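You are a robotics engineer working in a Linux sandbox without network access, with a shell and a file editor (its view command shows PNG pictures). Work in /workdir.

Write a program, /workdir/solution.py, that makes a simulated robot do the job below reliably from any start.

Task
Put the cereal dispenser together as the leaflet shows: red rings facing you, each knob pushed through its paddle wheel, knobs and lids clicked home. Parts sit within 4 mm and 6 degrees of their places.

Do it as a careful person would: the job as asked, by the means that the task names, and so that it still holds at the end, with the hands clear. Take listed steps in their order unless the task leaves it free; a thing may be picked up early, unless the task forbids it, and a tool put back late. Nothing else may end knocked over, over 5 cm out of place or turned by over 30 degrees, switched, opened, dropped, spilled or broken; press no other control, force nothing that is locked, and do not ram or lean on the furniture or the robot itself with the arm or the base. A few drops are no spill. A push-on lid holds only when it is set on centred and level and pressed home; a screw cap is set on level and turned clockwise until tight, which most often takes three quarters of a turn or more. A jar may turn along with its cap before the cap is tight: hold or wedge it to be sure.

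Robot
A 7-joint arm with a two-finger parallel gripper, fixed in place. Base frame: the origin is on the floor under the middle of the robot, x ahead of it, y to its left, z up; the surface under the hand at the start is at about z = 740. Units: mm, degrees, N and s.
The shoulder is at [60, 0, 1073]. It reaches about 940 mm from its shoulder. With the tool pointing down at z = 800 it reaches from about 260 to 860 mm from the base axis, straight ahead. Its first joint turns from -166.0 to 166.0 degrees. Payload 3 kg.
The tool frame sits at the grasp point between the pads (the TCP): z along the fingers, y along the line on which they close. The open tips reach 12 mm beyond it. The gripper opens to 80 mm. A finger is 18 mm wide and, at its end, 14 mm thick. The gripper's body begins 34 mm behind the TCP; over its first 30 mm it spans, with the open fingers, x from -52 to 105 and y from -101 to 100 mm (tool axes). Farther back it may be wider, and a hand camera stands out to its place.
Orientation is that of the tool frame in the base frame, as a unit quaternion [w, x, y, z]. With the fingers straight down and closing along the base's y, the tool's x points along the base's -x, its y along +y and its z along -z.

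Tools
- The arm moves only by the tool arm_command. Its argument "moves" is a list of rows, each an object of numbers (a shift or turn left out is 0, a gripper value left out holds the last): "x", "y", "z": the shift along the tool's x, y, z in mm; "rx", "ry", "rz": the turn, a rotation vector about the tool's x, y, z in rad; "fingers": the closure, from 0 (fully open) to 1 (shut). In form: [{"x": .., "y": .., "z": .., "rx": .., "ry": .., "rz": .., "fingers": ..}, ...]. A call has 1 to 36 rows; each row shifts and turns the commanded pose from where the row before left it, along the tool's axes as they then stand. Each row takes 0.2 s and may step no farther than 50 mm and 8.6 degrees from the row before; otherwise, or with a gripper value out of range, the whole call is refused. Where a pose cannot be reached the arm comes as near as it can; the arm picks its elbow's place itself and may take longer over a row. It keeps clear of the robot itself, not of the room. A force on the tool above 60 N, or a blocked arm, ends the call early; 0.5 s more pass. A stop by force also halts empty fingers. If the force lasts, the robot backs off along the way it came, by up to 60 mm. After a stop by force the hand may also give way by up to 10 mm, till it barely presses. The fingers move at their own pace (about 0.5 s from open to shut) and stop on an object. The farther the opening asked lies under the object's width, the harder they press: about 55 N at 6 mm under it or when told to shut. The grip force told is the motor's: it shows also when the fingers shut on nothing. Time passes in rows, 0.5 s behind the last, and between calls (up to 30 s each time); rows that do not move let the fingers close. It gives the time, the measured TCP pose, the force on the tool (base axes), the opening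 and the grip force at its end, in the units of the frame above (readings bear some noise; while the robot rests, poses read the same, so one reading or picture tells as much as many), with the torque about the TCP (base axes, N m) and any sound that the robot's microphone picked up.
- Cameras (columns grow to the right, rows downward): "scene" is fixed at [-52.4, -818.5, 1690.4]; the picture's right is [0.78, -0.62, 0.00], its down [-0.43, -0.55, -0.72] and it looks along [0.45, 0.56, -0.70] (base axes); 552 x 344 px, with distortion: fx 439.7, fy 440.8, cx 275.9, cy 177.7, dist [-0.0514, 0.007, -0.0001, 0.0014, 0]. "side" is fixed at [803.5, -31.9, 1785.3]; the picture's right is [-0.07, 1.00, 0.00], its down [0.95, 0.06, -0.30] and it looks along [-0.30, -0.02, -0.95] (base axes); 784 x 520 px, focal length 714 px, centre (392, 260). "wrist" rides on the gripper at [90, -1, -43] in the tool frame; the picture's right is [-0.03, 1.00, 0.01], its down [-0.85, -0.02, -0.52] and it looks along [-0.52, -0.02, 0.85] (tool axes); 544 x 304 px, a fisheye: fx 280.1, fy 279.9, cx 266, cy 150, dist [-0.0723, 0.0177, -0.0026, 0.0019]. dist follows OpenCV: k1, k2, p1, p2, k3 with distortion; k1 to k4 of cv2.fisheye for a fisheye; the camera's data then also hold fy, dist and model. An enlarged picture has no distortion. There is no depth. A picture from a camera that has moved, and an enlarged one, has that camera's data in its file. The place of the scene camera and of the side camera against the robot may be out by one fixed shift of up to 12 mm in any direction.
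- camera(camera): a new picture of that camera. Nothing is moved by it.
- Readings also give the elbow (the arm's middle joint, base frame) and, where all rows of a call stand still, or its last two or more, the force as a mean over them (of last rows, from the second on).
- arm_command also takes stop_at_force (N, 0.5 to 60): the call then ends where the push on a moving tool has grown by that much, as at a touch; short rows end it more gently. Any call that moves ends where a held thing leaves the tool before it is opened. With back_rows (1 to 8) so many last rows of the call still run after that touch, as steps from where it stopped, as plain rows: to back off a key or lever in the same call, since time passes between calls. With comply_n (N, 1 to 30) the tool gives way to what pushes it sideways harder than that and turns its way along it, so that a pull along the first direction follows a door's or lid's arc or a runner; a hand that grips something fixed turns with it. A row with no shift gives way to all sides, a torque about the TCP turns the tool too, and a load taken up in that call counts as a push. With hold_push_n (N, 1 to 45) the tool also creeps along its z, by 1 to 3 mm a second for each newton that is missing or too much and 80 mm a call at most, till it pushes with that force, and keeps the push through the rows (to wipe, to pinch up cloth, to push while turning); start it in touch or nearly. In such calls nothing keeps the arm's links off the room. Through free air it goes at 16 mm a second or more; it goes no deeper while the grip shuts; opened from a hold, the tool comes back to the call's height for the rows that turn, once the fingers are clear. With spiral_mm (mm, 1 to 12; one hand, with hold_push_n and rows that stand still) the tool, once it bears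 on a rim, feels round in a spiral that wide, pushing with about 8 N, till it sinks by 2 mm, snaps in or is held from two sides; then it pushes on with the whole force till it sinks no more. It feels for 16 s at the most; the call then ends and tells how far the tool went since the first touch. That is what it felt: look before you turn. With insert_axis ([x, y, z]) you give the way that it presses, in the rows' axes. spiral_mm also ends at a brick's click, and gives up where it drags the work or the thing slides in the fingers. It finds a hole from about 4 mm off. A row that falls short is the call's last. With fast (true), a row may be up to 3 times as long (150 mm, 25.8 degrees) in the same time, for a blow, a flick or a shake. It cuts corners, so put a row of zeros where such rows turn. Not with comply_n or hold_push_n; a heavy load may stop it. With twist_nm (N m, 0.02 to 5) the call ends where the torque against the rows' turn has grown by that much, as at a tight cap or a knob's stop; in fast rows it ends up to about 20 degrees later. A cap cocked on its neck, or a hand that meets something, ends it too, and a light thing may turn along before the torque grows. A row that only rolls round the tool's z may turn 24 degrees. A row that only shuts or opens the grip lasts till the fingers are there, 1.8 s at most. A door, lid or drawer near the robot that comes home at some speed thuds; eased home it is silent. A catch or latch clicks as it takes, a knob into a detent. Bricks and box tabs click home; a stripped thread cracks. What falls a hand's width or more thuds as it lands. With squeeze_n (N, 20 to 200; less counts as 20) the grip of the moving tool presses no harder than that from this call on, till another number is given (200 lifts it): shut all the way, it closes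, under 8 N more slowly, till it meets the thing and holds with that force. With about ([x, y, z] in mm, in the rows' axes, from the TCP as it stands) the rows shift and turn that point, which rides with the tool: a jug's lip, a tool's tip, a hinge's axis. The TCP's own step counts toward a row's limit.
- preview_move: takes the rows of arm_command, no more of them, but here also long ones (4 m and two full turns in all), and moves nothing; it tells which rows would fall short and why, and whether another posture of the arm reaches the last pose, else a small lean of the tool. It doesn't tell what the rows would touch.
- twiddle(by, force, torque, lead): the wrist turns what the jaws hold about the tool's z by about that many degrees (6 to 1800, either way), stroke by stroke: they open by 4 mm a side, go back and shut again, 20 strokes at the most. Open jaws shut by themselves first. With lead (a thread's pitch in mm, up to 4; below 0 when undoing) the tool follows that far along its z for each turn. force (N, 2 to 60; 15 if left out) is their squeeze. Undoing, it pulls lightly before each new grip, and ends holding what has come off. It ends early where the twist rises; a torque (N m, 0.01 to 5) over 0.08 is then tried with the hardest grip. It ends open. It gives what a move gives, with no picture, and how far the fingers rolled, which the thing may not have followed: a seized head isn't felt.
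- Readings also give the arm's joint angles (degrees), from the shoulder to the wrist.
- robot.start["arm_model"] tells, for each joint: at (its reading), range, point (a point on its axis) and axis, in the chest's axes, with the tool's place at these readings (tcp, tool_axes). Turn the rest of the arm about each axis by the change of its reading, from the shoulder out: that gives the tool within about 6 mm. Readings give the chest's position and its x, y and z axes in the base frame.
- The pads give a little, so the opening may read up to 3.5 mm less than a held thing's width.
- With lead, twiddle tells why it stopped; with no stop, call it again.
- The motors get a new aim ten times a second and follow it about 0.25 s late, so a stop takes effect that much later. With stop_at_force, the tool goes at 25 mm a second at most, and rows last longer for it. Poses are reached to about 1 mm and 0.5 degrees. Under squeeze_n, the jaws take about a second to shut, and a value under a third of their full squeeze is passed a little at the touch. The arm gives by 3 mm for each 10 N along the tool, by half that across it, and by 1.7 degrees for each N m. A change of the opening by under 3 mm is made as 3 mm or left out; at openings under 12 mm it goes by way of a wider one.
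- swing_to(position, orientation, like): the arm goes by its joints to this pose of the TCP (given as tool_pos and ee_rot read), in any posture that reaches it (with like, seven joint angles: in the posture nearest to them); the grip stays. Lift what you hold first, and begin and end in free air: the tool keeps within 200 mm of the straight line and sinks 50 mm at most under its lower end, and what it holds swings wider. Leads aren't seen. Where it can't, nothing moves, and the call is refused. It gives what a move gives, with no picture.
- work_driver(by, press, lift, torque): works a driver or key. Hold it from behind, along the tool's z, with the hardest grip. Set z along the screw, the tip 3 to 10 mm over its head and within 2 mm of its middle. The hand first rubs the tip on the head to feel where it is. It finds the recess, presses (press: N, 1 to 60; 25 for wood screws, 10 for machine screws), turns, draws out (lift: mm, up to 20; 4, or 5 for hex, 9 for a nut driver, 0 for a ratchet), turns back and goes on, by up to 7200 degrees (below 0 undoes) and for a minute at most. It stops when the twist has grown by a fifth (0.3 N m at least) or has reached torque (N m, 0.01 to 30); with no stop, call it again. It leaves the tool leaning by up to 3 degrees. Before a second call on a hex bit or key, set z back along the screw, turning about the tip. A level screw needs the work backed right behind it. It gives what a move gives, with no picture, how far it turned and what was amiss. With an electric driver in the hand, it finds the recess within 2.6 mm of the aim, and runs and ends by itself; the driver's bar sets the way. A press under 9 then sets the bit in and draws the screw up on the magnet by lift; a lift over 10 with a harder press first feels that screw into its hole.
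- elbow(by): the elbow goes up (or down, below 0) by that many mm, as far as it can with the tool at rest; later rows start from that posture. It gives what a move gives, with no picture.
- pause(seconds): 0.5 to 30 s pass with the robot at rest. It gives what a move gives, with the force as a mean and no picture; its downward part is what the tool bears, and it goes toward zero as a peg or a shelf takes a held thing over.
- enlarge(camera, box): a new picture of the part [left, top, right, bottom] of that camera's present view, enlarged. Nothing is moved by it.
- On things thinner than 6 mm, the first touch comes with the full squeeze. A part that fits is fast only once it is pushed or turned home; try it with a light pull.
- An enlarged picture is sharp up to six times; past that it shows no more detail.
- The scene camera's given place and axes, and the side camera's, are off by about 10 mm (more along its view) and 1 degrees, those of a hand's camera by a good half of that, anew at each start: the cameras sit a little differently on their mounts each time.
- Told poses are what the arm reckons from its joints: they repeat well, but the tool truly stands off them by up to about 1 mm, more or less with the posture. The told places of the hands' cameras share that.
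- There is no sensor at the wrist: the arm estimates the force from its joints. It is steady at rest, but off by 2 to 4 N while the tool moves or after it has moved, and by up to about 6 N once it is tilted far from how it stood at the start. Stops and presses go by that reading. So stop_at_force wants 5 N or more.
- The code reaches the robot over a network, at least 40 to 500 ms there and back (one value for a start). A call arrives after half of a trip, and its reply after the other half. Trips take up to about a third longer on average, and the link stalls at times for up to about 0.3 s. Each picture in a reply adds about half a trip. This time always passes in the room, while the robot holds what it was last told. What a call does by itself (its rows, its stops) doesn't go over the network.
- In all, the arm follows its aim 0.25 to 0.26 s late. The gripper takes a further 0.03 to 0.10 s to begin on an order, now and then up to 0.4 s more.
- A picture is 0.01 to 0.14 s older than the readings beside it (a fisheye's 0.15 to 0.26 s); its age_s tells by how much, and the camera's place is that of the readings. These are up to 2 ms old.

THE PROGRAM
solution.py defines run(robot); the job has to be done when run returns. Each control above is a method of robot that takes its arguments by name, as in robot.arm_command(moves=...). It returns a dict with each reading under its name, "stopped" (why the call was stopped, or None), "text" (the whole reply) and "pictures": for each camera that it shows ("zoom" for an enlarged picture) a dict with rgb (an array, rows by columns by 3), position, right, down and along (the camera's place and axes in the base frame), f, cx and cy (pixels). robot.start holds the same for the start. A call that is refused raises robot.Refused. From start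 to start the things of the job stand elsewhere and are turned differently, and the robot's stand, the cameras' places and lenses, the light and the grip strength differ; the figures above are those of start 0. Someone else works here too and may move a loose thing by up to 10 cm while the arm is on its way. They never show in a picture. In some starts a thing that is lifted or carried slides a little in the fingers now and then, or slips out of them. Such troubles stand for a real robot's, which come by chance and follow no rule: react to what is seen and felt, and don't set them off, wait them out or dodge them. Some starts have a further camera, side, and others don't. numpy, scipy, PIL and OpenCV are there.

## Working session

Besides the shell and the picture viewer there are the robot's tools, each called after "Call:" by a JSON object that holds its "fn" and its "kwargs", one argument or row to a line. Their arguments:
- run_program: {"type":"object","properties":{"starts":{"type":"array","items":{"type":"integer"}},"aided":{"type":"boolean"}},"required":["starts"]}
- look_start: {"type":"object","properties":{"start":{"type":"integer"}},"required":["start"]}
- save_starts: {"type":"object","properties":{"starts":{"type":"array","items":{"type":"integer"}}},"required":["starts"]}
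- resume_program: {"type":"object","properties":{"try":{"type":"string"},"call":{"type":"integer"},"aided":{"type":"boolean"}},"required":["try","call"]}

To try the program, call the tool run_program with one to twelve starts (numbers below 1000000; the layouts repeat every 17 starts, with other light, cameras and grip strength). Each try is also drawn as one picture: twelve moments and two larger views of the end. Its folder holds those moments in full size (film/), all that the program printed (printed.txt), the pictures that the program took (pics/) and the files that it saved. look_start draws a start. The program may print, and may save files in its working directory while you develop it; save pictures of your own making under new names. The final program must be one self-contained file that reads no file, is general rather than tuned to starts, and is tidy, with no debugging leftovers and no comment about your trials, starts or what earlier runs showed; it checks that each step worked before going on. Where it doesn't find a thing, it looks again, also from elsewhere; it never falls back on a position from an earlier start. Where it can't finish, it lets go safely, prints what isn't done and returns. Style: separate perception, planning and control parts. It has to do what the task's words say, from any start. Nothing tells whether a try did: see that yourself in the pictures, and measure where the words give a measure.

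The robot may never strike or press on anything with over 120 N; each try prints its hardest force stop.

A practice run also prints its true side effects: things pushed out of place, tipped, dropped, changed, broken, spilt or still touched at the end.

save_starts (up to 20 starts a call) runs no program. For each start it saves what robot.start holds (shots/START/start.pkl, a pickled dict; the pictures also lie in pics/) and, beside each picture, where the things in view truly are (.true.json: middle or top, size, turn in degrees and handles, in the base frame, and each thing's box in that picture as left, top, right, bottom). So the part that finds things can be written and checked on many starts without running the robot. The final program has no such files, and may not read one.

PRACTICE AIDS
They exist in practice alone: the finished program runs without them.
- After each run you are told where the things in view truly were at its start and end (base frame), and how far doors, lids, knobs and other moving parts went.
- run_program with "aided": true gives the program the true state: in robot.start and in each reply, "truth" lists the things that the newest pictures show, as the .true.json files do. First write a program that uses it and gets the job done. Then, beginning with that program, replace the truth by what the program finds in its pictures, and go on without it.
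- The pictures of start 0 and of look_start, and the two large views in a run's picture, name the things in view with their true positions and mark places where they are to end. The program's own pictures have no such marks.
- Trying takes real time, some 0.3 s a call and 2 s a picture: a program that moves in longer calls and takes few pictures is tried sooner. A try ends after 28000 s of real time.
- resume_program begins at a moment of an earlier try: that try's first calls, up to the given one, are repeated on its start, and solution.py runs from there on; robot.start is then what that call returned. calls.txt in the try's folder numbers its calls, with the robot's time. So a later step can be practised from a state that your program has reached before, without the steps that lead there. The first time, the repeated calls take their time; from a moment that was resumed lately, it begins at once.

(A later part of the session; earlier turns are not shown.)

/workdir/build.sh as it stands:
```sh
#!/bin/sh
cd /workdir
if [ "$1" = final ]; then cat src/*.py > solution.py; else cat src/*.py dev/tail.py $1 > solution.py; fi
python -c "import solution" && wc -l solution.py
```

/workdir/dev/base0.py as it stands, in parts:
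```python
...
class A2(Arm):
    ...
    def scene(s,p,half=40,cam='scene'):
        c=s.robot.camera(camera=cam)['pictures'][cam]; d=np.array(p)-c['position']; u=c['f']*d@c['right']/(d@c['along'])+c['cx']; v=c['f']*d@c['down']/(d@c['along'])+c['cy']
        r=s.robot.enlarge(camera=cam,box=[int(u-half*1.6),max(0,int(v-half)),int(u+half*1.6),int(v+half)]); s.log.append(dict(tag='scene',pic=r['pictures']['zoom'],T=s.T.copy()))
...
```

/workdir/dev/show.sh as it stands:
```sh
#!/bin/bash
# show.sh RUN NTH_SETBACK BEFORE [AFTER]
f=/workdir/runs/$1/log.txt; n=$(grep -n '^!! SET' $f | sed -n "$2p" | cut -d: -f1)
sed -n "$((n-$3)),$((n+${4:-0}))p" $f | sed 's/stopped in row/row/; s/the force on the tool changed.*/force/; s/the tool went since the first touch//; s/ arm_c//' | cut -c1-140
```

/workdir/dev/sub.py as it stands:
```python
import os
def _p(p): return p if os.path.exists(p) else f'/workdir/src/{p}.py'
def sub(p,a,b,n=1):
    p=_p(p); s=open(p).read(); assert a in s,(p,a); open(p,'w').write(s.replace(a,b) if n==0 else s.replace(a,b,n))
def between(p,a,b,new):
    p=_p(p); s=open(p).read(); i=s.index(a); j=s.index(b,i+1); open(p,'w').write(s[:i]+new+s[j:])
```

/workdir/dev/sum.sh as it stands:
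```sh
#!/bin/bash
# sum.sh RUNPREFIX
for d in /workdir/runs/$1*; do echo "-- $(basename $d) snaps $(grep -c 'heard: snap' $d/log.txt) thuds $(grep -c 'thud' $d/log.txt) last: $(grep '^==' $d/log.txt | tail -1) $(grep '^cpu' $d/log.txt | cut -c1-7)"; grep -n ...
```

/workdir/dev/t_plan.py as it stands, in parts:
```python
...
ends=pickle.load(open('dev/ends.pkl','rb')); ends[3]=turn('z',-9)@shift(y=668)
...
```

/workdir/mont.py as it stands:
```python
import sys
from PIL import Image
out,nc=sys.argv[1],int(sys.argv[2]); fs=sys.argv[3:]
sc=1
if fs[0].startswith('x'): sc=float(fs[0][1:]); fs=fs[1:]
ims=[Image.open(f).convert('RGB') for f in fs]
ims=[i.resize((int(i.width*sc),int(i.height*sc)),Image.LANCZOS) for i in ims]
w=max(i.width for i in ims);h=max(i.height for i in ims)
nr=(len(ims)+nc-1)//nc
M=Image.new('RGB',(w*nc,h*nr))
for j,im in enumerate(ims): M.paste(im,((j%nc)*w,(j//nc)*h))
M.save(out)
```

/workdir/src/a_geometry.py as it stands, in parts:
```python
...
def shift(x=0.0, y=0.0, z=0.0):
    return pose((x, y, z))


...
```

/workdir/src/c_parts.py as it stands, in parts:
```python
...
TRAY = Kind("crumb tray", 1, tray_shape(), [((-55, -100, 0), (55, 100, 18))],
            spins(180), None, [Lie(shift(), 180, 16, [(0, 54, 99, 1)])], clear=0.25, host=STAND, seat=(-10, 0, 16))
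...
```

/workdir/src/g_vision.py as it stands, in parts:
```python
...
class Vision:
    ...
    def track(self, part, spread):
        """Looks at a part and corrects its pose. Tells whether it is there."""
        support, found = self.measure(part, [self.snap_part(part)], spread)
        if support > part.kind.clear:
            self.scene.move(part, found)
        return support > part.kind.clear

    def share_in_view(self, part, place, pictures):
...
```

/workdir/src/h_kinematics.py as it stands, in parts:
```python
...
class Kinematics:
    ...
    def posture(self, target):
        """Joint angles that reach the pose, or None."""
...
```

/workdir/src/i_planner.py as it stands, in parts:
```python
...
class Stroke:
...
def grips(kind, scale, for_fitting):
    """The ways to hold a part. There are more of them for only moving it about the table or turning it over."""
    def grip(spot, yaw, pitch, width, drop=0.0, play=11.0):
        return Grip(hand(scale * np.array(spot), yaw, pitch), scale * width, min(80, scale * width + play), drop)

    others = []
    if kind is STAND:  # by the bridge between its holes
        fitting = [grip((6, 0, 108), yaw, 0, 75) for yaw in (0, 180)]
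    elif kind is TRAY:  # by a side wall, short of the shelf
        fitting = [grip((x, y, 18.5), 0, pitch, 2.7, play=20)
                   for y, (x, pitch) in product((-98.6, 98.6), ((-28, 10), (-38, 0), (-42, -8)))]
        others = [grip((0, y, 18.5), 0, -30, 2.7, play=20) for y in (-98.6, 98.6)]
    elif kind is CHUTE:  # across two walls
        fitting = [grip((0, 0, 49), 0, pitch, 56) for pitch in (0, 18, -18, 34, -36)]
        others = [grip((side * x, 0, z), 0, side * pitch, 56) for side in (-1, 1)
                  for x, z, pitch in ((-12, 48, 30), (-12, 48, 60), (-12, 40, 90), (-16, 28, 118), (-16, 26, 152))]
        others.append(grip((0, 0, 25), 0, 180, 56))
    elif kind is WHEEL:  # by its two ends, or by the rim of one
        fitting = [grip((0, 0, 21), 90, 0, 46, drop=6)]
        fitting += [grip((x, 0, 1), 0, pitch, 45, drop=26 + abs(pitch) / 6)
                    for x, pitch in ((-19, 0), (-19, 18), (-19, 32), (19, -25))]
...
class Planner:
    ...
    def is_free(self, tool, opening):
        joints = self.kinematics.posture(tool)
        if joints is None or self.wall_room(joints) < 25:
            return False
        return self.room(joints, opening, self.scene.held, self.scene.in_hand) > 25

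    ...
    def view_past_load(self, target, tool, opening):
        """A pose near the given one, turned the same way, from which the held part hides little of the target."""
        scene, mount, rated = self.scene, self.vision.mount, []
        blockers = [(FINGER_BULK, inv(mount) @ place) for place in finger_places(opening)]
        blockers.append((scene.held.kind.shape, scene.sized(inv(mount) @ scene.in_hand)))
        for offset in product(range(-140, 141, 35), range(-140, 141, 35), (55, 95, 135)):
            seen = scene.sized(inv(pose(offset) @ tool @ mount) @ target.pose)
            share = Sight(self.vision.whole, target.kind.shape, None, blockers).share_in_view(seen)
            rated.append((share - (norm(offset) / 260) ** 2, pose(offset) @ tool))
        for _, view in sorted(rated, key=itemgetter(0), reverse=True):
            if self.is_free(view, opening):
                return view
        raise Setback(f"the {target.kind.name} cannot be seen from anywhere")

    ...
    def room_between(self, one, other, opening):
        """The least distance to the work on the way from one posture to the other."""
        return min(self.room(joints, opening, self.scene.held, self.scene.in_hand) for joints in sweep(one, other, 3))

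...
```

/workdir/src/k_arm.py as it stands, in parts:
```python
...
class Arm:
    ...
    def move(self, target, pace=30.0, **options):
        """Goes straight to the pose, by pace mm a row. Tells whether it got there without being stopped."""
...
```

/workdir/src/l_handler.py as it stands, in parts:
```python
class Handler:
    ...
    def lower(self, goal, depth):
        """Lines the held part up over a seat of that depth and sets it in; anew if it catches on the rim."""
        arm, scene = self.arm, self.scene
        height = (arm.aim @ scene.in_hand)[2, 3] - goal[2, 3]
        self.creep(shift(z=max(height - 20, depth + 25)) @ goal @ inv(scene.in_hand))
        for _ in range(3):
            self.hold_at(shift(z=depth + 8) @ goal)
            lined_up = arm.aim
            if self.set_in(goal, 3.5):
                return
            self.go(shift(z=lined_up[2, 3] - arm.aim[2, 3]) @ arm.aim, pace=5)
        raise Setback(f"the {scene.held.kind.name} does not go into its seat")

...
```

View /tmp/m.png

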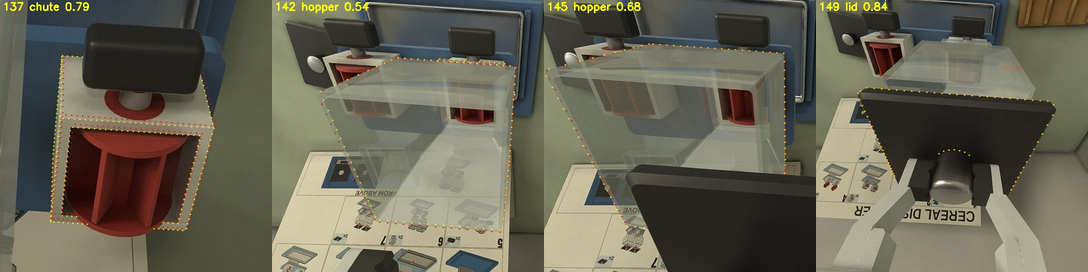

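```bash
cd /workdir && cat > /tmp/e.py <<'E'
exec(open('/workdir/dev/sub.py').read())
sub('i_planner','''        """A pose near the given one, turned the same way, from which the held part hides little of the target."""
''','''        """A pose from which the held part hides little of the target, with a free level way to above the given one."""
''')
sub('i_planner','''            if self.is_free(view, opening):
                return view
''','''            ends = [self.kinematics.posture(end) for end in (view, shift(z=view[2, 3] - tool[2, 3]) @ tool)]
            if ends[1] is not None and self.is_free(view, opening) and self.room_between(*ends, opening) > 10:
                return view
''')
sub('l_handler','max(height - 20, depth + 25)','max(height, depth + 25)')
sub('i_planner','''    elif kind is TRAY:  # by a side wall, short of the shelf
        fitting = [grip((x, y, 18.5), 0, pitch, 2.7, play=20)
                   for y, (x, pitch) in product((-98.6, 98.6), ((-28, 10), (-38, 0), (-42, -8)))]
        others = [grip((0, y, 18.5), 0, -30, 2.7, play=20) for y in (-98.6, 98.6)]
''','''    elif kind is TRAY:  # by a side wall, short of the shelf, and so low that its weight does not pry the pads apart
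        ways = [grip((x, y, (15.8 + abs(pitch) / 11) / scale), 0, pitch, 2.7, play=20)
                for (x, pitch), y in product(((-28, 10), (-38, 0), (-40, -8), (0, -30)), (-98.6, 98.6))]
        fitting, others = ways[:6], ways[6:]
''')
sub('g_vision','''        if support > part.kind.clear:
            self.scene.move(part, found)
        return support > part.kind.clear
''','''        seen = support > part.kind.clear * (1 if part.kind.tint else 0.7)  # a mirror's edges fade in some views
        if seen:
            self.scene.move(part, found)
        return seen
''')
E
python /tmp/e.py && ./build.sh && cat dev/t_plan.py | head -30; dev/show.sh 056_start161 4 3; dev/show.sh 056_start159 2 4; dev/show.sh 056_start159 3 4; dev/show.sh 056_start163 1 3; dev/show.sh 056_start163 2 4
```

```text
2048 solution.py
exec(open('/workdir/dev/lib.py').read())
ends=pickle.load(open('dev/ends.pkl','rb')); ends[3]=turn('z',-9)@shift(y=668)
for n in map(int,sys.argv[1:]):
    cal=pickle.load(open('dev/cal.pkl','rb'))[n]; t0=time.time()
    sc=true_scene(load(n)['truth']); st=sc.parts[0]; st.side=0; pl=planner_for(sc,cal['mount']@cal['E'],n); sc.wall=ends[n]; sc.note_layout()
    o=f'{n:2d}'
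    if abs(heading(st.pose))>90: o+=' turn '+str(bool(pl.plan_fitting([st],st.pose@turn('z',180)))); st.pose=st.pose@turn('z',180)
    for k in KINDS[1:]:
        o+=' |'+k.name[-5:]
        for side in ((0,) if k.count==1 else (1,-1) if k in(KNOB,LID) else (-1,1)):
            goal=sc.seat(k,side)@shift(-50*(k is TRAY))
            try:
                for _ in range(4):
                    plan=pl.plan_fitting(sc.of_kind(k,[None]),goal)
                    if plan: break
                    (p,g,tu),spot=pl.plan_making_room(sc.of_kind(k,[None])[0],goal); p.pose=spot; o+=' MOVE-'+p.kind.name[-4:]
                if not plan: raise Setback('noplan')
                part,g,tu=plan; A=part.pose@g.tool; B=shift(z=g.drop)@goal@tu@g.tool
                rs=[min(pl.room(q:=pl.kinematics.posture(X),g.opening,part),pl.wall_room(q)) for X in (A,B)]
                o+=f" p{np.degrees(np.arcsin(-A[2,0])):.0f}{'R' if g.drop>9 else ''}({rs[0]:.0f},{rs[1]:.0f})".replace('p-0','').replace('p0','')
                for X in (A,B):
                    q=pl.kinematics.posture(X)
                    if abs(q[2])+abs(q[4])>50: o+=f'q{q[2]:.0f},{q[4]:.0f}'
                if k is not TRAY:
                    sc.held=part; sc.in_hand=inv(g.tool); V=pl.view_past_load(sc.host(k,side),B,g.width); H=pl.above(A,45)[0]
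                    pl.route(H,pl.kinematics.posture(H),V,g.width)
            except Setback as e:
                o+=f' !!{str(e)[-16:]}'; part=sc.held or sc.of_kind(k,[None])[0]
            sc.held=sc.in_hand=None; part.pose=sc.seat(k,side); part.side=side
    print(o,f'{time.time()-t0:.0f}s',flush=True)
    o103 wing knob sup 0.59 [-0. -0. -0.  0. -0. -0.] at [376.   26.8 741.7] 48.6
   id wing knob True lie 0 lean 5 floor 1
== crumb tray 0
!! SETBACK install/fetch the crumb tray cannot be reached
  419 t633 fetch/pick stop8 [436.8, -250.4, 749.5] F [-0.9, 0.2, 2.2] w 50.1 q3=-19 
  420 t635 fetch/pick  [436.7, -250.4, 749.5] F [-1.0, 0.3, 2.1] w 38.4 q3=-19 
  421 t636 pick/back_off  [436.5, -250.1, 793.8] F [-1.6, 1.9, -0.1] w 38.4 q3=-28 
  422 t639 travel/swing swing  [436.6, -249.9, 855.1] F [0.9, 1.3, -0.4] w 0.0  heard: thud | stopped: the held thing left the tool; the com
!! SETBACK swing/check_hold the wing knob slipped out of the fingers
  479 t729 fetch/pick  [416.0, -264.3, 750.2] F [-1.0, 2.0, 3.8] w 38.4  
  480 t730 pick/back_off  [415.7, -264.4, 795.2] F [0.7, 1.3, -2.3] w 38.4  
  481 t732 bring/travel  [415.5, -264.4, 885.3] F [-0.9, -0.6, -0.5] w 38.4  
  482 t734 travel/swing swing  [572.3, -146.2, 910.6] F [1.9, 6.4, -1.1] w 0.0  heard: thud | stopped: the held thing left the tool; the com
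!! SETBACK swing/check_hold the wing knob slipped out of the fingers
  354 t541 fetch/pick  [457.9, 596.8, 864.1] F [-0.2, 0.8, 1.2] w 3.1  
  355 t543 pick/back_off  [457.1, 596.3, 908.7] F [-0.5, -0.8, -2.1] w 3.1  
  356 t544 bring/travel  [457.3, 596.2, 998.3] F [-1.0, 0.8, 0.5] w 0.0  row 3: the held thing left the tool; the commanded pose is now t
!! SETBACK travel/check_hold the hopper slipped out of the fingers
  557 t914 pick/back_off  [747.1, -13.6, 816.8] F [0.9, 0.1, 0.2] w 22.4  
  558 t916 bring/travel  [747.4, -13.3, 967.2] F [-1.0, 1.1, -0.4] w 22.4  
  559 t919 travel/swing swing  [716.1, 108.5, 1112.1] F [0.2, -0.2, 1.1] w 22.4  
    o116 hopper sup 0.28 [ 3.8 -1.9 -0.4  0.   0.  -0.7] at [647.5 174.3 895.2] -31.9
!! SETBACK bring/sight the hopper is not where it was
```

```bash
cd /workdir && (python dev/t_plan.py 0 1 2 3 4 5 6 7 8 > /tmp/p1.txt 2>&1 & python dev/t_plan.py 9 10 11 12 13 14 15 16 > /tmp/p2.txt 2>&1; wait); cat /tmp/p1.txt /tmp/p2.txt | grep -c '!!'; cat /tmp/p1.txt /tmp/p2.txt | sed 's/|chute.*|opper/../' | cut -c1-110;  python mont.py /tmp/m.png 3 x0.6 runs/056_start163/o{116,111}.jpg; grep 'hopper sup' runs/056_start163/log.txt | tail -7 | cut -c1-100
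```

```text
0
 0 | tray (34,11) .. (27,90) (50,18) |lid (51,8) p-20(38,7) 31s
 1 | tray (24,13) .. (84,83) p13(16,15) |lid (22,7) (55,7) 25s
 2 | tray p-8(25,5) .. (16,97) (38,22) |lid (54,10) p18(4,9) 24s
 3 turn True | tray (25,11) .. (34,90) p-35(97,68) |lid (25,9) (55,9) 24s
 4 | tray (33,12) .. (16,88) p13(98,15) |lid (47,8) (43,8) 26s
 5 | tray (12,10)q-14,-51 .. (25,95) (32,21) |lid (48,9) p-20(20,8) 27s
 6 | tray (12,13) .. (46,83) p13(116,15) |lid (20,7) p18(18,6) 25s
 7 | tray (19,9) .. p24(26,101) p24(86,19) |lid (55,10) (63,10) 24s
 8 | tray (33,9) .. (43,96) p24(72,19) |lid (45,10) p-20(37,9) 23s
 9 | tray p-8(10,4) .. (18,83) (83,17) |lid (53,7) p-32(18,6) 28s
10 | tray (31,10) .. (38,93) p13(47,18) |lid (61,9) p18(27,8) 27s
11 | tray (27,11) .. (16,90) (75,18) |lid (53,9) p18(24,8) 28s
12 | tray (37,12) .. (17,87) (63,17) |lid (18,8) (55,8) 29s
13 | tray (25,11) .. (29,91) (24,16) |lid (61,9) p-20(20,8) 26s
14 turn True | tray (22,12) .. (28,85) (91,17) |lid (35,8) p18(15,6) 26s
15 turn True | tray (8,13) .. (17,83) (88,17) |lid (17,7) (57,7) 33s
16 | tray (4,9) .. (35,98) (38,23) |lid (63,10) p-20(25,9) 27s
    o124 hopper sup 0.26 [ 0. -0. -0.  0.  0. -0.] at [649.9 188.3 910.9] -30.0
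    o128 hopper sup 0.57 [ 0.  0. -0.  0.  0.  0.] at [832.1 240.2 787.3] -87.7
    o129 hopper sup 0.68 [-0.2 -0.5  0.1  0.1  0.  -0. ] at [831.5 240.1 787.5] -87.8
    o130 hopper sup 0.70 [-0.   0.2  0.3 -0.   0.   0. ] at [831.7 239.8 787.5] -87.7
    o138 hopper sup 0.75 [ 1.3 -0.4  5.2 -0.4 -0.5 -1.7] at [646.  176.8 901.1] -32.7
    o139 hopper sup 0.71 [-0.1 -0.2 -0.7 -0.3  0.4 -1.9] at [644.9 177.7 895.3] -32.9
    o142 hopper sup 0.69 [ 0.4  0.2  0.1  0.   0.  -2.1] at [645.5 177.9 896.1] -33.1
```

View /tmp/m.png

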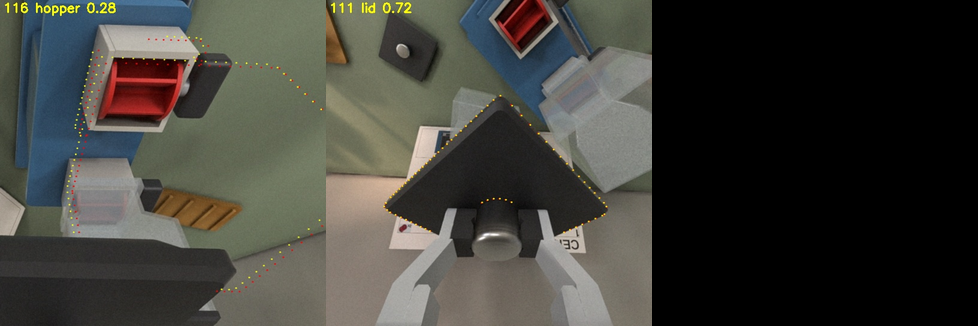

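```bash
cd /workdir && awk '/^== hopper 1/{c=1} /^== lid/{c=0} c' runs/056_start163/log.txt | grep 'hopper\* sup' | head -4 | cut -c1-100; cp -r src old/src_057
```

```text
    o96 hopper* sup 0.24 [ 0.5 -0.1 -0.5 -0.2  0.9  0.1] at [563.1 280.5 949.8] -30.8
    o97 hopper* sup 0.44 [-2.5  0.1  7.  -0.1  5.8  0.1] at [559.8 282.4 946.1] -30.8
    o98 hopper* sup 0.39 [ 0.2 -0.1 -0.   0.  -0.   0. ] at [705.7 279.1 912.1] -31.1
    o99 hopper* sup 0.35 [ 2.6  0.   1.7  0.2 -3.6  0.1] at [712.5 274.9 910.7] -31.3
```

Call:
{"fn": "run_program", "kwargs": {
  "starts": [155,161,164,165,166,167,168,169,170,171]
}}

```text
start 155: the program ran to its end; ended at 1611 s after 828 calls; force stops 0; side effects: none; picture: runs/057_start155/film.png
truly, at the start (base frame, mm): dispenser stand middle [522.0, 242.0, 798.0], turned -83.0 degrees; crumb tray middle [356.0, 185.0, 746.0], turned -75.0 degrees; chute middle [314.0, 401.0, 768.0], turned -46.0 degrees; paddle wheel middle [410.0, 512.0, 768.0], turned 103.0 degrees; clear hopper middle [528.0, 498.0, 808.0], turned -2.0 degrees; chute middle [272.0, 537.0, 768.0], turned -119.0 degrees; paddle wheel middle [430.0, 429.0, 768.0], turned 103.0 degrees; clear hopper middle [555.0, 626.0, 808.0], turned 8.0 degrees; wing knob middle [412.0, 38.0, 744.0], turned -35.0 degrees; square lid middle [569.0, 31.0, 754.0], turned -91.0 degrees; wing knob middle [409.0, -62.0, 744.0], turned -85.0 degrees; square lid middle [524.0, -146.0, 754.0], turned -113.0 degrees; leaflet middle [815.0, 174.0, 876.0], turned -75.0 degrees; wheel rest middle [420.0, 471.0, 743.0], turned -77.0 degrees
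truly, at the end (base frame, mm): dispenser stand middle [522.0, 242.0, 798.0], turned -83.0 degrees; crumb tray middle [511.0, 239.0, 763.0], turned 97.0 degrees; chute middle [532.0, 182.0, 870.0], turned -83.0 degrees; paddle wheel middle [410.0, 512.0, 768.0], turned 104.0 degrees; clear hopper middle [528.0, 498.0, 808.0], turned -2.0 degrees; chute middle [517.0, 302.0, 870.0], turned -83.0 degrees; paddle wheel middle [534.0, 182.0, 909.0], turned 97.0 degrees; clear hopper middle [555.0, 626.0, 808.0], turned 8.0 degrees; wing knob middle [412.0, 38.0, 744.0], turned -35.0 degrees; square lid middle [569.0, 31.0, 754.0], turned -91.0 degrees; wing knob middle [409.0, -62.0, 744.0], turned -85.0 degrees; square lid middle [524.0, -146.0, 754.0], turned -113.0 degrees
Setback: the crumb tray is not where it was.
Setback: the paddle wheel is not in its place.
Setback: not found: paddle wheel.
Setback: not found: paddle wheel.
Not done: paddle wheel (right), paddle wheel (left), wing knob (left), wing knob (right), hopper (right), hopper (left), lid (left), lid (right).

start 161: the program ran to its end; ended at 823 s after 524 calls; force stops 0; side effects: none; picture: runs/057_start161/film.png
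truly, at the start (base frame, mm): dispenser stand middle [564.0, 233.0, 793.0], turned -81.0 degrees; crumb tray middle [381.0, 252.0, 741.0], turned -86.0 degrees; chute middle [273.0, 449.0, 764.0], turned -77.0 degrees; paddle wheel middle [395.0, 522.0, 764.0], turned 97.0 degrees; clear hopper middle [759.0, 535.0, 804.0], turned -175.0 degrees; chute middle [336.0, 637.0, 764.0], turned -81.0 degrees; paddle wheel middle [405.0, 437.0, 764.0], turned 97.0 degrees; clear hopper middle [526.0, 621.0, 804.0], turned -4.0 degrees; wing knob middle [403.0, 80.0, 740.0], turned -41.0 degrees; square lid middle [670.0, 3.0, 750.0], turned 98.0 degrees; wing knob middle [477.0, 11.0, 740.0], turned -63.0 degrees; square lid middle [532.0, -50.0, 750.0], turned -133.0 degrees; wheel rest middle [400.0, 479.0, 739.0], turned -83.0 degrees
truly, at the end (base frame, mm): dispenser stand middle [564.0, 233.0, 793.0], turned -81.0 degrees; crumb tray middle [553.0, 230.0, 759.0], turned -81.0 degrees; chute middle [577.0, 174.0, 865.0], turned -81.0 degrees; paddle wheel middle [578.0, 175.0, 883.0], turned 99.0 degrees; clear hopper middle [557.0, 292.0, 962.0], turned 99.0 degrees; chute middle [557.0, 293.0, 865.0], turned -81.0 degrees; paddle wheel middle [558.0, 293.0, 883.0], turned 99.0 degrees; clear hopper middle [576.0, 175.0, 962.0], turned -80.0 degrees; wing knob middle [558.0, 171.0, 883.0], turned -81.0 degrees; square lid middle [576.0, 175.0, 1044.0], turned -171.0 degrees; wing knob middle [538.0, 289.0, 883.0], turned -81.0 degrees; square lid middle [557.0, 292.0, 1044.0], turned -80.0 degrees
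The dispenser is put together.

start 164: the program ran to its end; ended at 873 s after 577 calls; force stops 0; side effects: none; picture: runs/057_start164/film.png
truly, at the start (base frame, mm): dispenser stand middle [654.0, -87.0, 791.0], turned -86.0 degrees; crumb tray middle [463.0, -18.0, 742.0], turned -104.0 degrees; chute middle [443.0, 167.0, 763.0], turned -98.0 degrees; paddle wheel middle [601.0, 260.0, 763.0], turned 66.0 degrees; clear hopper middle [777.0, 115.0, 801.0], turned 108.0 degrees; chute middle [504.0, 295.0, 763.0], turned -111.0 degrees; paddle wheel middle [568.0, 187.0, 763.0], turned 66.0 degrees; clear hopper middle [713.0, 281.0, 801.0], turned -100.0 degrees; wing knob middle [410.0, -167.0, 741.0], turned -64.0 degrees; square lid middle [626.0, -339.0, 750.0], turned 95.0 degrees; wing knob middle [494.0, -295.0, 741.0], turned -96.0 degrees; square lid middle [468.0, -388.0, 750.0], turned 155.0 degrees; wheel rest middle [585.0, 224.0, 739.0], turned -114.0 degrees
truly, at the end (base frame, mm): dispenser stand middle [655.0, -87.0, 791.0], turned -86.0 degrees; crumb tray middle [644.0, -87.0, 758.0], turned -86.0 degrees; chute middle [662.0, -142.0, 859.0], turned -86.0 degrees; paddle wheel middle [654.0, -30.0, 876.0], turned 94.0 degrees; clear hopper middle [662.0, -143.0, 950.0], turned 94.0 degrees; chute middle [653.0, -30.0, 859.0], turned -86.0 degrees; paddle wheel middle [663.0, -142.0, 876.0], turned -86.0 degrees; clear hopper middle [653.0, -30.0, 950.0], turned -176.0 degrees; wing knob middle [635.0, -31.0, 876.0], turned -86.0 degrees; square lid middle [662.0, -143.0, 1028.0], turned 94.0 degrees; wing knob middle [644.0, -144.0, 876.0], turned -86.0 degrees; square lid middle [653.0, -30.0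, 1028.0], turned -86.0 degrees
Setback: the chute is not where it was.
The dispenser is put together.

start 165: the program ran to its end; ended at 746 s after 470 calls; force stops 0; side effects: none; picture: runs/057_start165/film.png
truly, at the start (base frame, mm): dispenser stand middle [665.0, 16.0, 806.0], turned -83.0 degrees; crumb tray middle [488.0, 37.0, 759.0], turned -77.0 degrees; chute middle [409.0, 233.0, 779.0], turned -78.0 degrees; paddle wheel middle [515.0, 360.0, 779.0], turned -87.0 degrees; clear hopper middle [780.0, 223.0, 815.0], turned 30.0 degrees; chute middle [387.0, 397.0, 779.0], turned -97.0 degrees; paddle wheel middle [515.0, 282.0, 779.0], turned 90.0 degrees; clear hopper middle [694.0, 367.0, 815.0], turned 156.0 degrees; wing knob middle [446.0, -145.0, 758.0], turned -89.0 degrees; square lid middle [614.0, -189.0, 766.0], turned 47.0 degrees; wing knob middle [428.0, -233.0, 758.0], turned -102.0 degrees; square lid middle [422.0, -346.0, 766.0], turned 171.0 degrees; wheel rest middle [515.0, 321.0, 756.0], turned -90.0 degrees
truly, at the end (base frame, mm): dispenser stand middle [665.0, 16.0, 806.0], turned -83.0 degrees; crumb tray middle [655.0, 14.0, 774.0], turned -83.0 degrees; chute middle [675.0, -37.0, 871.0], turned -83.0 degrees; paddle wheel middle [675.0, -37.0, 887.0], turned 97.0 degrees; clear hopper middle [674.0, -38.0, 959.0], turned 7.0 degrees; chute middle [661.0, 70.0, 871.0], turned -83.0 degrees; paddle wheel middle [661.0, 70.0, 887.0], turned -83.0 degrees; clear hopper middle [660.0, 70.0, 959.0], turned 97.0 degrees; wing knob middle [643.0, 68.0, 888.0], turned -83.0 degrees; square lid middle [660.0, 70.0, 1034.0], turned 97.0 degrees; wing knob middle [657.0, -39.0, 888.0], turned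 -83.0 degrees; square lid middle [674.0, -38.0, 1034.0], turned -83.0 degrees
The dispenser is put together.

start 166: the program ran to its end; ended at 839 s after 510 calls; force stops 0; side effects: none; picture: runs/057_start166/film.png
truly, at the start (base frame, mm): dispenser stand middle [595.0, 79.0, 796.0], turned -96.0 degrees; crumb tray middle [415.0, 160.0, 746.0], turned -106.0 degrees; chute middle [381.0, 323.0, 768.0], turned -76.0 degrees; paddle wheel middle [546.0, 411.0, 768.0], turned 59.0 degrees; clear hopper middle [695.0, 354.0, 806.0], turned -107.0 degrees; chute middle [430.0, 454.0, 768.0], turned -70.0 degrees; paddle wheel middle [505.0, 341.0, 768.0], turned 59.0 degrees; clear hopper middle [695.0, 492.0, 806.0], turned -22.0 degrees; wing knob middle [428.0, -50.0, 745.0], turned -55.0 degrees; square lid middle [616.0, -175.0, 755.0], turned -155.0 degrees; wing knob middle [405.0, -146.0, 745.0], turned -82.0 degrees; square lid middle [420.0, -243.0, 755.0], turned 22.0 degrees; thumb nut middle [415.0, -361.0, 746.0], turned -95.0 degrees; long roller middle [498.0, -426.0, 764.0], turned 93.0 degrees; thumb nut middle [330.0, -395.0, 746.0], turned -40.0 degrees; axle keeper middle [336.0, -455.0, 755.0], turned -76.0 degrees
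truly, at the end (base frame, mm): dispenser stand middle [595.0, 79.0, 796.0], turned -96.0 degrees; crumb tray middle [584.0, 80.0, 763.0], turned -96.0 degrees; chute middle [592.0, 23.0, 864.0], turned -96.0 degrees; paddle wheel middle [604.0, 135.0, 881.0], turned 84.0 degrees; clear hopper middle [591.0, 23.0, 956.0], turned -96.0 degrees; chute middle [603.0, 136.0, 864.0], turned -96.0 degrees; paddle wheel middle [593.0, 23.0, 881.0], turned 84.0 degrees; clear hopper middle [603.0, 135.0, 956.0], turned -96.0 degrees; wing knob middle [574.0, 25.0, 881.0], turned -96.0 degrees; square lid middle [591.0, 23.0, 1033.0], turned -96.0 degrees; wing knob middle [585.0, 137.0, 881.0], turned -96.0 degrees; square lid middle [603.0, 135.0, 1033.0], turned 84.0 degrees
The dispenser is put together.

start 167: the program ran to its end; ended at 1156 s after 633 calls; force stops 0; side effects: none; picture: runs/057_start167/film.png
truly, at the start (base frame, mm): dispenser stand middle [779.0, 70.0, 792.0], turned 107.0 degrees; crumb tray middle [591.0, 107.0, 746.0], turned -70.0 degrees; chute middle [468.0, 296.0, 766.0], turned -93.0 degrees; paddle wheel middle [576.0, 376.0, 766.0], turned 84.0 degrees; clear hopper middle [765.0, 296.0, 802.0], turned -28.0 degrees; chute middle [446.0, 381.0, 766.0], turned -128.0 degrees; paddle wheel middle [568.0, 300.0, 766.0], turned -97.0 degrees; clear hopper middle [749.0, 452.0, 802.0], turned 29.0 degrees; wing knob middle [569.0, -49.0, 745.0], turned -90.0 degrees; square lid middle [825.0, -149.0, 754.0], turned -71.0 degrees; wing knob middle [588.0, -152.0, 745.0], turned -78.0 degrees; square lid middle [699.0, -137.0, 754.0], turned -68.0 degrees; wheel rest middle [572.0, 338.0, 744.0], turned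 -96.0 degrees
truly, at the end (base frame, mm): dispenser stand middle [781.0, 72.0, 792.0], turned -74.0 degrees; crumb tray middle [771.0, 70.0, 761.0], turned -74.0 degrees; chute middle [769.0, 124.0, 857.0], turned -74.0 degrees; paddle wheel middle [799.0, 21.0, 873.0], turned -74.0 degrees; clear hopper middle [799.0, 21.0, 943.0], turned -74.0 degrees; chute middle [798.0, 21.0, 857.0], turned -74.0 degrees; paddle wheel middle [770.0, 124.0, 873.0], turned 106.0 degrees; clear hopper middle [769.0, 123.0, 943.0], turned -74.0 degrees; wing knob middle [753.0, 119.0, 873.0], turned -74.0 degrees; square lid middle [799.0, 21.0, 1016.0], turned -74.0 degrees; wing knob middle [782.0, 16.0, 873.0], turned -74.0 degrees; square lid middle [769.0, 123.0, 1016.0], turned 16.0 degrees
Setback: the chute slipped out of the fingers.
Setback: the wing knob slipped out of the fingers.
The dispenser is put together.

start 168: the program ran to its end; ended at 1160 s after 745 calls; force stops 0; side effects: none; picture: runs/057_start168/film.png
truly, at the start (base frame, mm): dispenser stand middle [521.0, 123.0, 803.0], turned 99.0 degrees; crumb tray middle [364.0, 135.0, 758.0], turned -85.0 degrees; chute middle [352.0, 370.0, 778.0], turned -66.0 degrees; paddle wheel middle [452.0, 414.0, 778.0], turned -101.0 degrees; clear hopper middle [559.0, 398.0, 812.0], turned -69.0 degrees; chute middle [343.0, 496.0, 778.0], turned -54.0 degrees; paddle wheel middle [437.0, 341.0, 778.0], turned 75.0 degrees; clear hopper middle [501.0, 535.0, 812.0], turned 89.0 degrees; wing knob middle [340.0, -6.0, 757.0], turned -71.0 degrees; square lid middle [545.0, -145.0, 765.0], turned -49.0 degrees; wing knob middle [393.0, -105.0, 757.0], turned -108.0 degrees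; square lid middle [387.0, -227.0, 765.0], turned -131.0 degrees; leaflet middle [799.0, -68.0, 891.0], turned -88.0 degrees
truly, at the end (base frame, mm): dispenser stand middle [519.0, 123.0, 803.0], turned -82.0 degrees; crumb tray middle [510.0, 121.0, 773.0], turned -82.0 degrees; chute middle [530.0, 71.0, 866.0], turned -82.0 degrees; paddle wheel middle [515.0, 175.0, 882.0], turned -81.0 degrees; clear hopper middle [513.0, 174.0, 950.0], turned -171.0 degrees; chute middle [514.0, 175.0, 866.0], turned -81.0 degrees; paddle wheel middle [531.0, 71.0, 882.0], turned -82.0 degrees; clear hopper middle [529.0, 70.0, 950.0], turned 8.0 degrees; wing knob middle [513.0, 68.0, 882.0], turned 98.0 degrees; square lid middle [513.0, 174.0, 1022.0], turned 9.0 degrees; wing knob middle [497.0, 172.0, 882.0], turned -81.0 degrees; square lid middle [529.0, 70.0, 1022.0], turned -81.0 degrees
Setback: the stand slipped out of the fingers.
Setback: the wing knob slipped out of the fingers.
The dispenser is put together.

start 169: the program ran to its end; ended at 718 s after 481 calls; force stops 0; side effects: none; picture: runs/057_start169/film.png
truly, at the start (base frame, mm): dispenser stand middle [563.0, -120.0, 802.0], turned -98.0 degrees; crumb tray middle [391.0, -66.0, 750.0], turned -91.0 degrees; chute middle [359.0, 114.0, 773.0], turned -103.0 degrees; paddle wheel middle [520.0, 216.0, 773.0], turned -125.0 degrees; clear hopper middle [655.0, 153.0, 813.0], turned -97.0 degrees; chute middle [380.0, 244.0, 773.0], turned -91.0 degrees; paddle wheel middle [469.0, 147.0, 773.0], turned -124.0 degrees; clear hopper middle [704.0, 285.0, 813.0], turned -23.0 degrees; wing knob middle [368.0, -232.0, 749.0], turned -102.0 degrees; square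 lid middle [563.0, -384.0, 758.0], turned 170.0 degrees; wing knob middle [406.0, -310.0, 749.0], turned -90.0 degrees; square lid middle [359.0, -406.0, 758.0], turned -94.0 degrees; thumb nut middle [396.0, -518.0, 749.0], turned -121.0 degrees; thumb nut middle [320.0, -516.0, 749.0], turned -56.0 degrees
truly, at the end (base frame, mm): dispenser stand middle [563.0, -120.0, 802.0], turned -98.0 degrees; crumb tray middle [551.0, -119.0, 767.0], turned -98.0 degrees; chute middle [574.0, -61.0, 875.0], turned -98.0 degrees; paddle wheel middle [575.0, -61.0, 893.0], turned -98.0 degrees; clear hopper middle [557.0, -180.0, 973.0], turned -98.0 degrees; chute middle [557.0, -181.0, 875.0], turned -98.0 degrees; paddle wheel middle [557.0, -181.0, 893.0], turned 82.0 degrees; clear hopper middle [574.0, -61.0, 973.0], turned -98.0 degrees; wing knob middle [555.0, -58.0, 894.0], turned -98.0 degrees; square lid middle [557.0, -180.0, 1056.0], turned 172.0 degrees; wing knob middle [537.0, -178.0, 894.0], turned -98.0 degrees; square lid middle [574.0, -61.0, 1056.0], turned -8.0 degrees
The dispenser is put together.

start 170: the program ran to its end; ended at 905 s after 491 calls; force stops 0; side effects: none; picture: runs/057_start170/film.png
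truly, at the start (base frame, mm): dispenser stand middle [599.0, -103.0, 798.0], turned -96.0 degrees; crumb tray middle [417.0, -48.0, 749.0], turned 81.0 degrees; chute middle [417.0, 179.0, 770.0], turned -95.0 degrees; paddle wheel middle [549.0, 245.0, 770.0], turned 87.0 degrees; clear hopper middle [658.0, 156.0, 808.0], turned -23.0 degrees; chute middle [461.0, 256.0, 770.0], turned -74.0 degrees; paddle wheel middle [544.0, 165.0, 770.0], turned 87.0 degrees; clear hopper middle [669.0, 302.0, 808.0], turned 43.0 degrees; wing knob middle [389.0, -242.0, 748.0], turned -118.0 degrees; square lid middle [595.0, -339.0, 757.0], turned -96.0 degrees; wing knob middle [317.0, -316.0, 748.0], turned -92.0 degrees; square lid middle [425.0, -343.0, 757.0], turned -105.0 degrees; wheel rest middle [547.0, 205.0, 746.0], turned -93.0 degrees
truly, at the end (base frame, mm): dispenser stand middle [599.0, -103.0, 798.0], turned -96.0 degrees; crumb tray middle [589.0, -101.0, 765.0], turned 84.0 degrees; chute middle [596.0, -159.0, 865.0], turned -96.0 degrees; paddle wheel middle [609.0, -47.0, 882.0], turned 84.0 degrees; clear hopper middle [596.0, -158.0, 956.0], turned -6.0 degrees; chute middle [608.0, -47.0, 865.0], turned -96.0 degrees; paddle wheel middle [597.0, -159.0, 882.0], turned 84.0 degrees; clear hopper middle [608.0, -47.0, 956.0], turned -97.0 degrees; wing knob middle [590.0, -45.0, 882.0], turned -96.0 degrees; square lid middle [596.0, -158.0, 1033.0], turned -6.0 degrees; wing knob middle [578.0, -157.0, 882.0], turned -96.0 degrees; square lid middle [608.0, -47.0, 1033.0], turned -7.0 degrees
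The dispenser is put together.

start 171: the program ran to its end; ended at 706 s after 475 calls; force stops 0; side effects: none; picture: runs/057_start171/film.png
truly, at the start (base frame, mm): dispenser stand middle [699.0, 111.0, 799.0], turned -76.0 degrees; crumb tray middle [506.0, 79.0, 753.0], turned -94.0 degrees; chute middle [515.0, 244.0, 773.0], turned -113.0 degrees; paddle wheel middle [550.0, 393.0, 773.0], turned 86.0 degrees; clear hopper middle [896.0, 204.0, 808.0], turned -143.0 degrees; chute middle [464.0, 411.0, 773.0], turned -105.0 degrees; paddle wheel middle [545.0, 318.0, 773.0], turned 86.0 degrees; clear hopper middle [682.0, 434.0, 808.0], turned 82.0 degrees; wing knob middle [448.0, -68.0, 752.0], turned -92.0 degrees; square lid middle [689.0, -116.0, 761.0], turned 150.0 degrees; wing knob middle [512.0, -130.0, 752.0], turned -99.0 degrees; square lid middle [577.0, -239.0, 761.0], turned -171.0 degrees; wheel rest middle [547.0, 355.0, 751.0], turned -94.0 degrees
truly, at the end (base frame, mm): dispenser stand middle [699.0, 111.0, 799.0], turned -76.0 degrees; crumb tray middle [690.0, 110.0, 768.0], turned -76.0 degrees; chute middle [715.0, 61.0, 862.0], turned -76.0 degrees; paddle wheel middle [691.0, 163.0, 877.0], turned 104.0 degrees; clear hopper middle [690.0, 162.0, 947.0], turned -166.0 degrees; chute middle [690.0, 163.0, 862.0], turned -76.0 degrees; paddle wheel middle [715.0, 61.0, 877.0], turned -76.0 degrees; clear hopper middle [714.0, 62.0, 947.0], turned 104.0 degrees; wing knob middle [673.0, 159.0, 878.0], turned -76.0 degrees; square lid middle [690.0, 162.0, 1018.0], turned -166.0 degrees; wing knob middle [698.0, 57.0, 878.0], turned -76.0 degrees; square lid middle [714.0, 62.0, 1018.0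], turned -77.0 degrees
The dispenser is put together.
```

```bash
cd /workdir && ls runs | tail -12 && cat dev/show.sh && dev/sum.sh 057 2>/dev/null | head -40
```

```text
056_start162
056_start163
057_start155
057_start161
057_start164
057_start165
057_start166
057_start167
057_start168
057_start169
057_start170
057_start171
#!/bin/bash
# show.sh RUN NTH_SETBACK BEFORE [AFTER]
f=/workdir/runs/$1/log.txt; n=$(grep -n '^!! SET' $f | sed -n "$2p" | cut -d: -f1)
sed -n "$((n-$3)),$((n+${4:-0}))p" $f | sed 's/stopped in row/row/; s/the force on the tool changed.*/force/; s/the tool went since the first touch//; s/ arm_c//' | cut -c1-140
-- 057_start155 snaps 0 thuds 0 last: == paddle wheel -1 cpu 250
90:pick/sight the crumb tray is not where it was
283:install the paddle wheel is not in its place
417:take_stock/find_parts not found: paddle wheel
545:take_stock/find_parts not found: paddle wheel
-- 057_start161 snaps 4 thuds 0 last: == lid -1 cpu 82.
-- 057_start164 snaps 4 thuds 0 last: == lid -1 cpu 99.
289:bring/sight the chute is not where it was
-- 057_start165 snaps 4 thuds 0 last: == lid -1 cpu 78.
-- 057_start166 snaps 4 thuds 0 last: == lid -1 cpu 81.
-- 057_start167 snaps 4 thuds 0 last: == lid -1 cpu 116
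129:back_off/check_hold the chute slipped out of the fingers
335:back_off/check_hold the wing knob slipped out of the fingers
-- 057_start168 snaps 4 thuds 1 last: == lid -1 cpu 134
80:back_off/check_hold the stand slipped out of the fingers
401:swing/check_hold the wing knob slipped out of the fingers
-- 057_start169 snaps 4 thuds 0 last: == lid -1 cpu 78.
257:!! REFUSED swing_to {'position': array([ 543.7, -243.9,  955.2]), 'orientation': array([-0. ,  1. , -0.1, 
-- 057_start170 snaps 4 thuds 0 last: == lid -1 cpu 76.
-- 057_start171 snaps 4 thuds 0 last: == lid -1 cpu 76.
```

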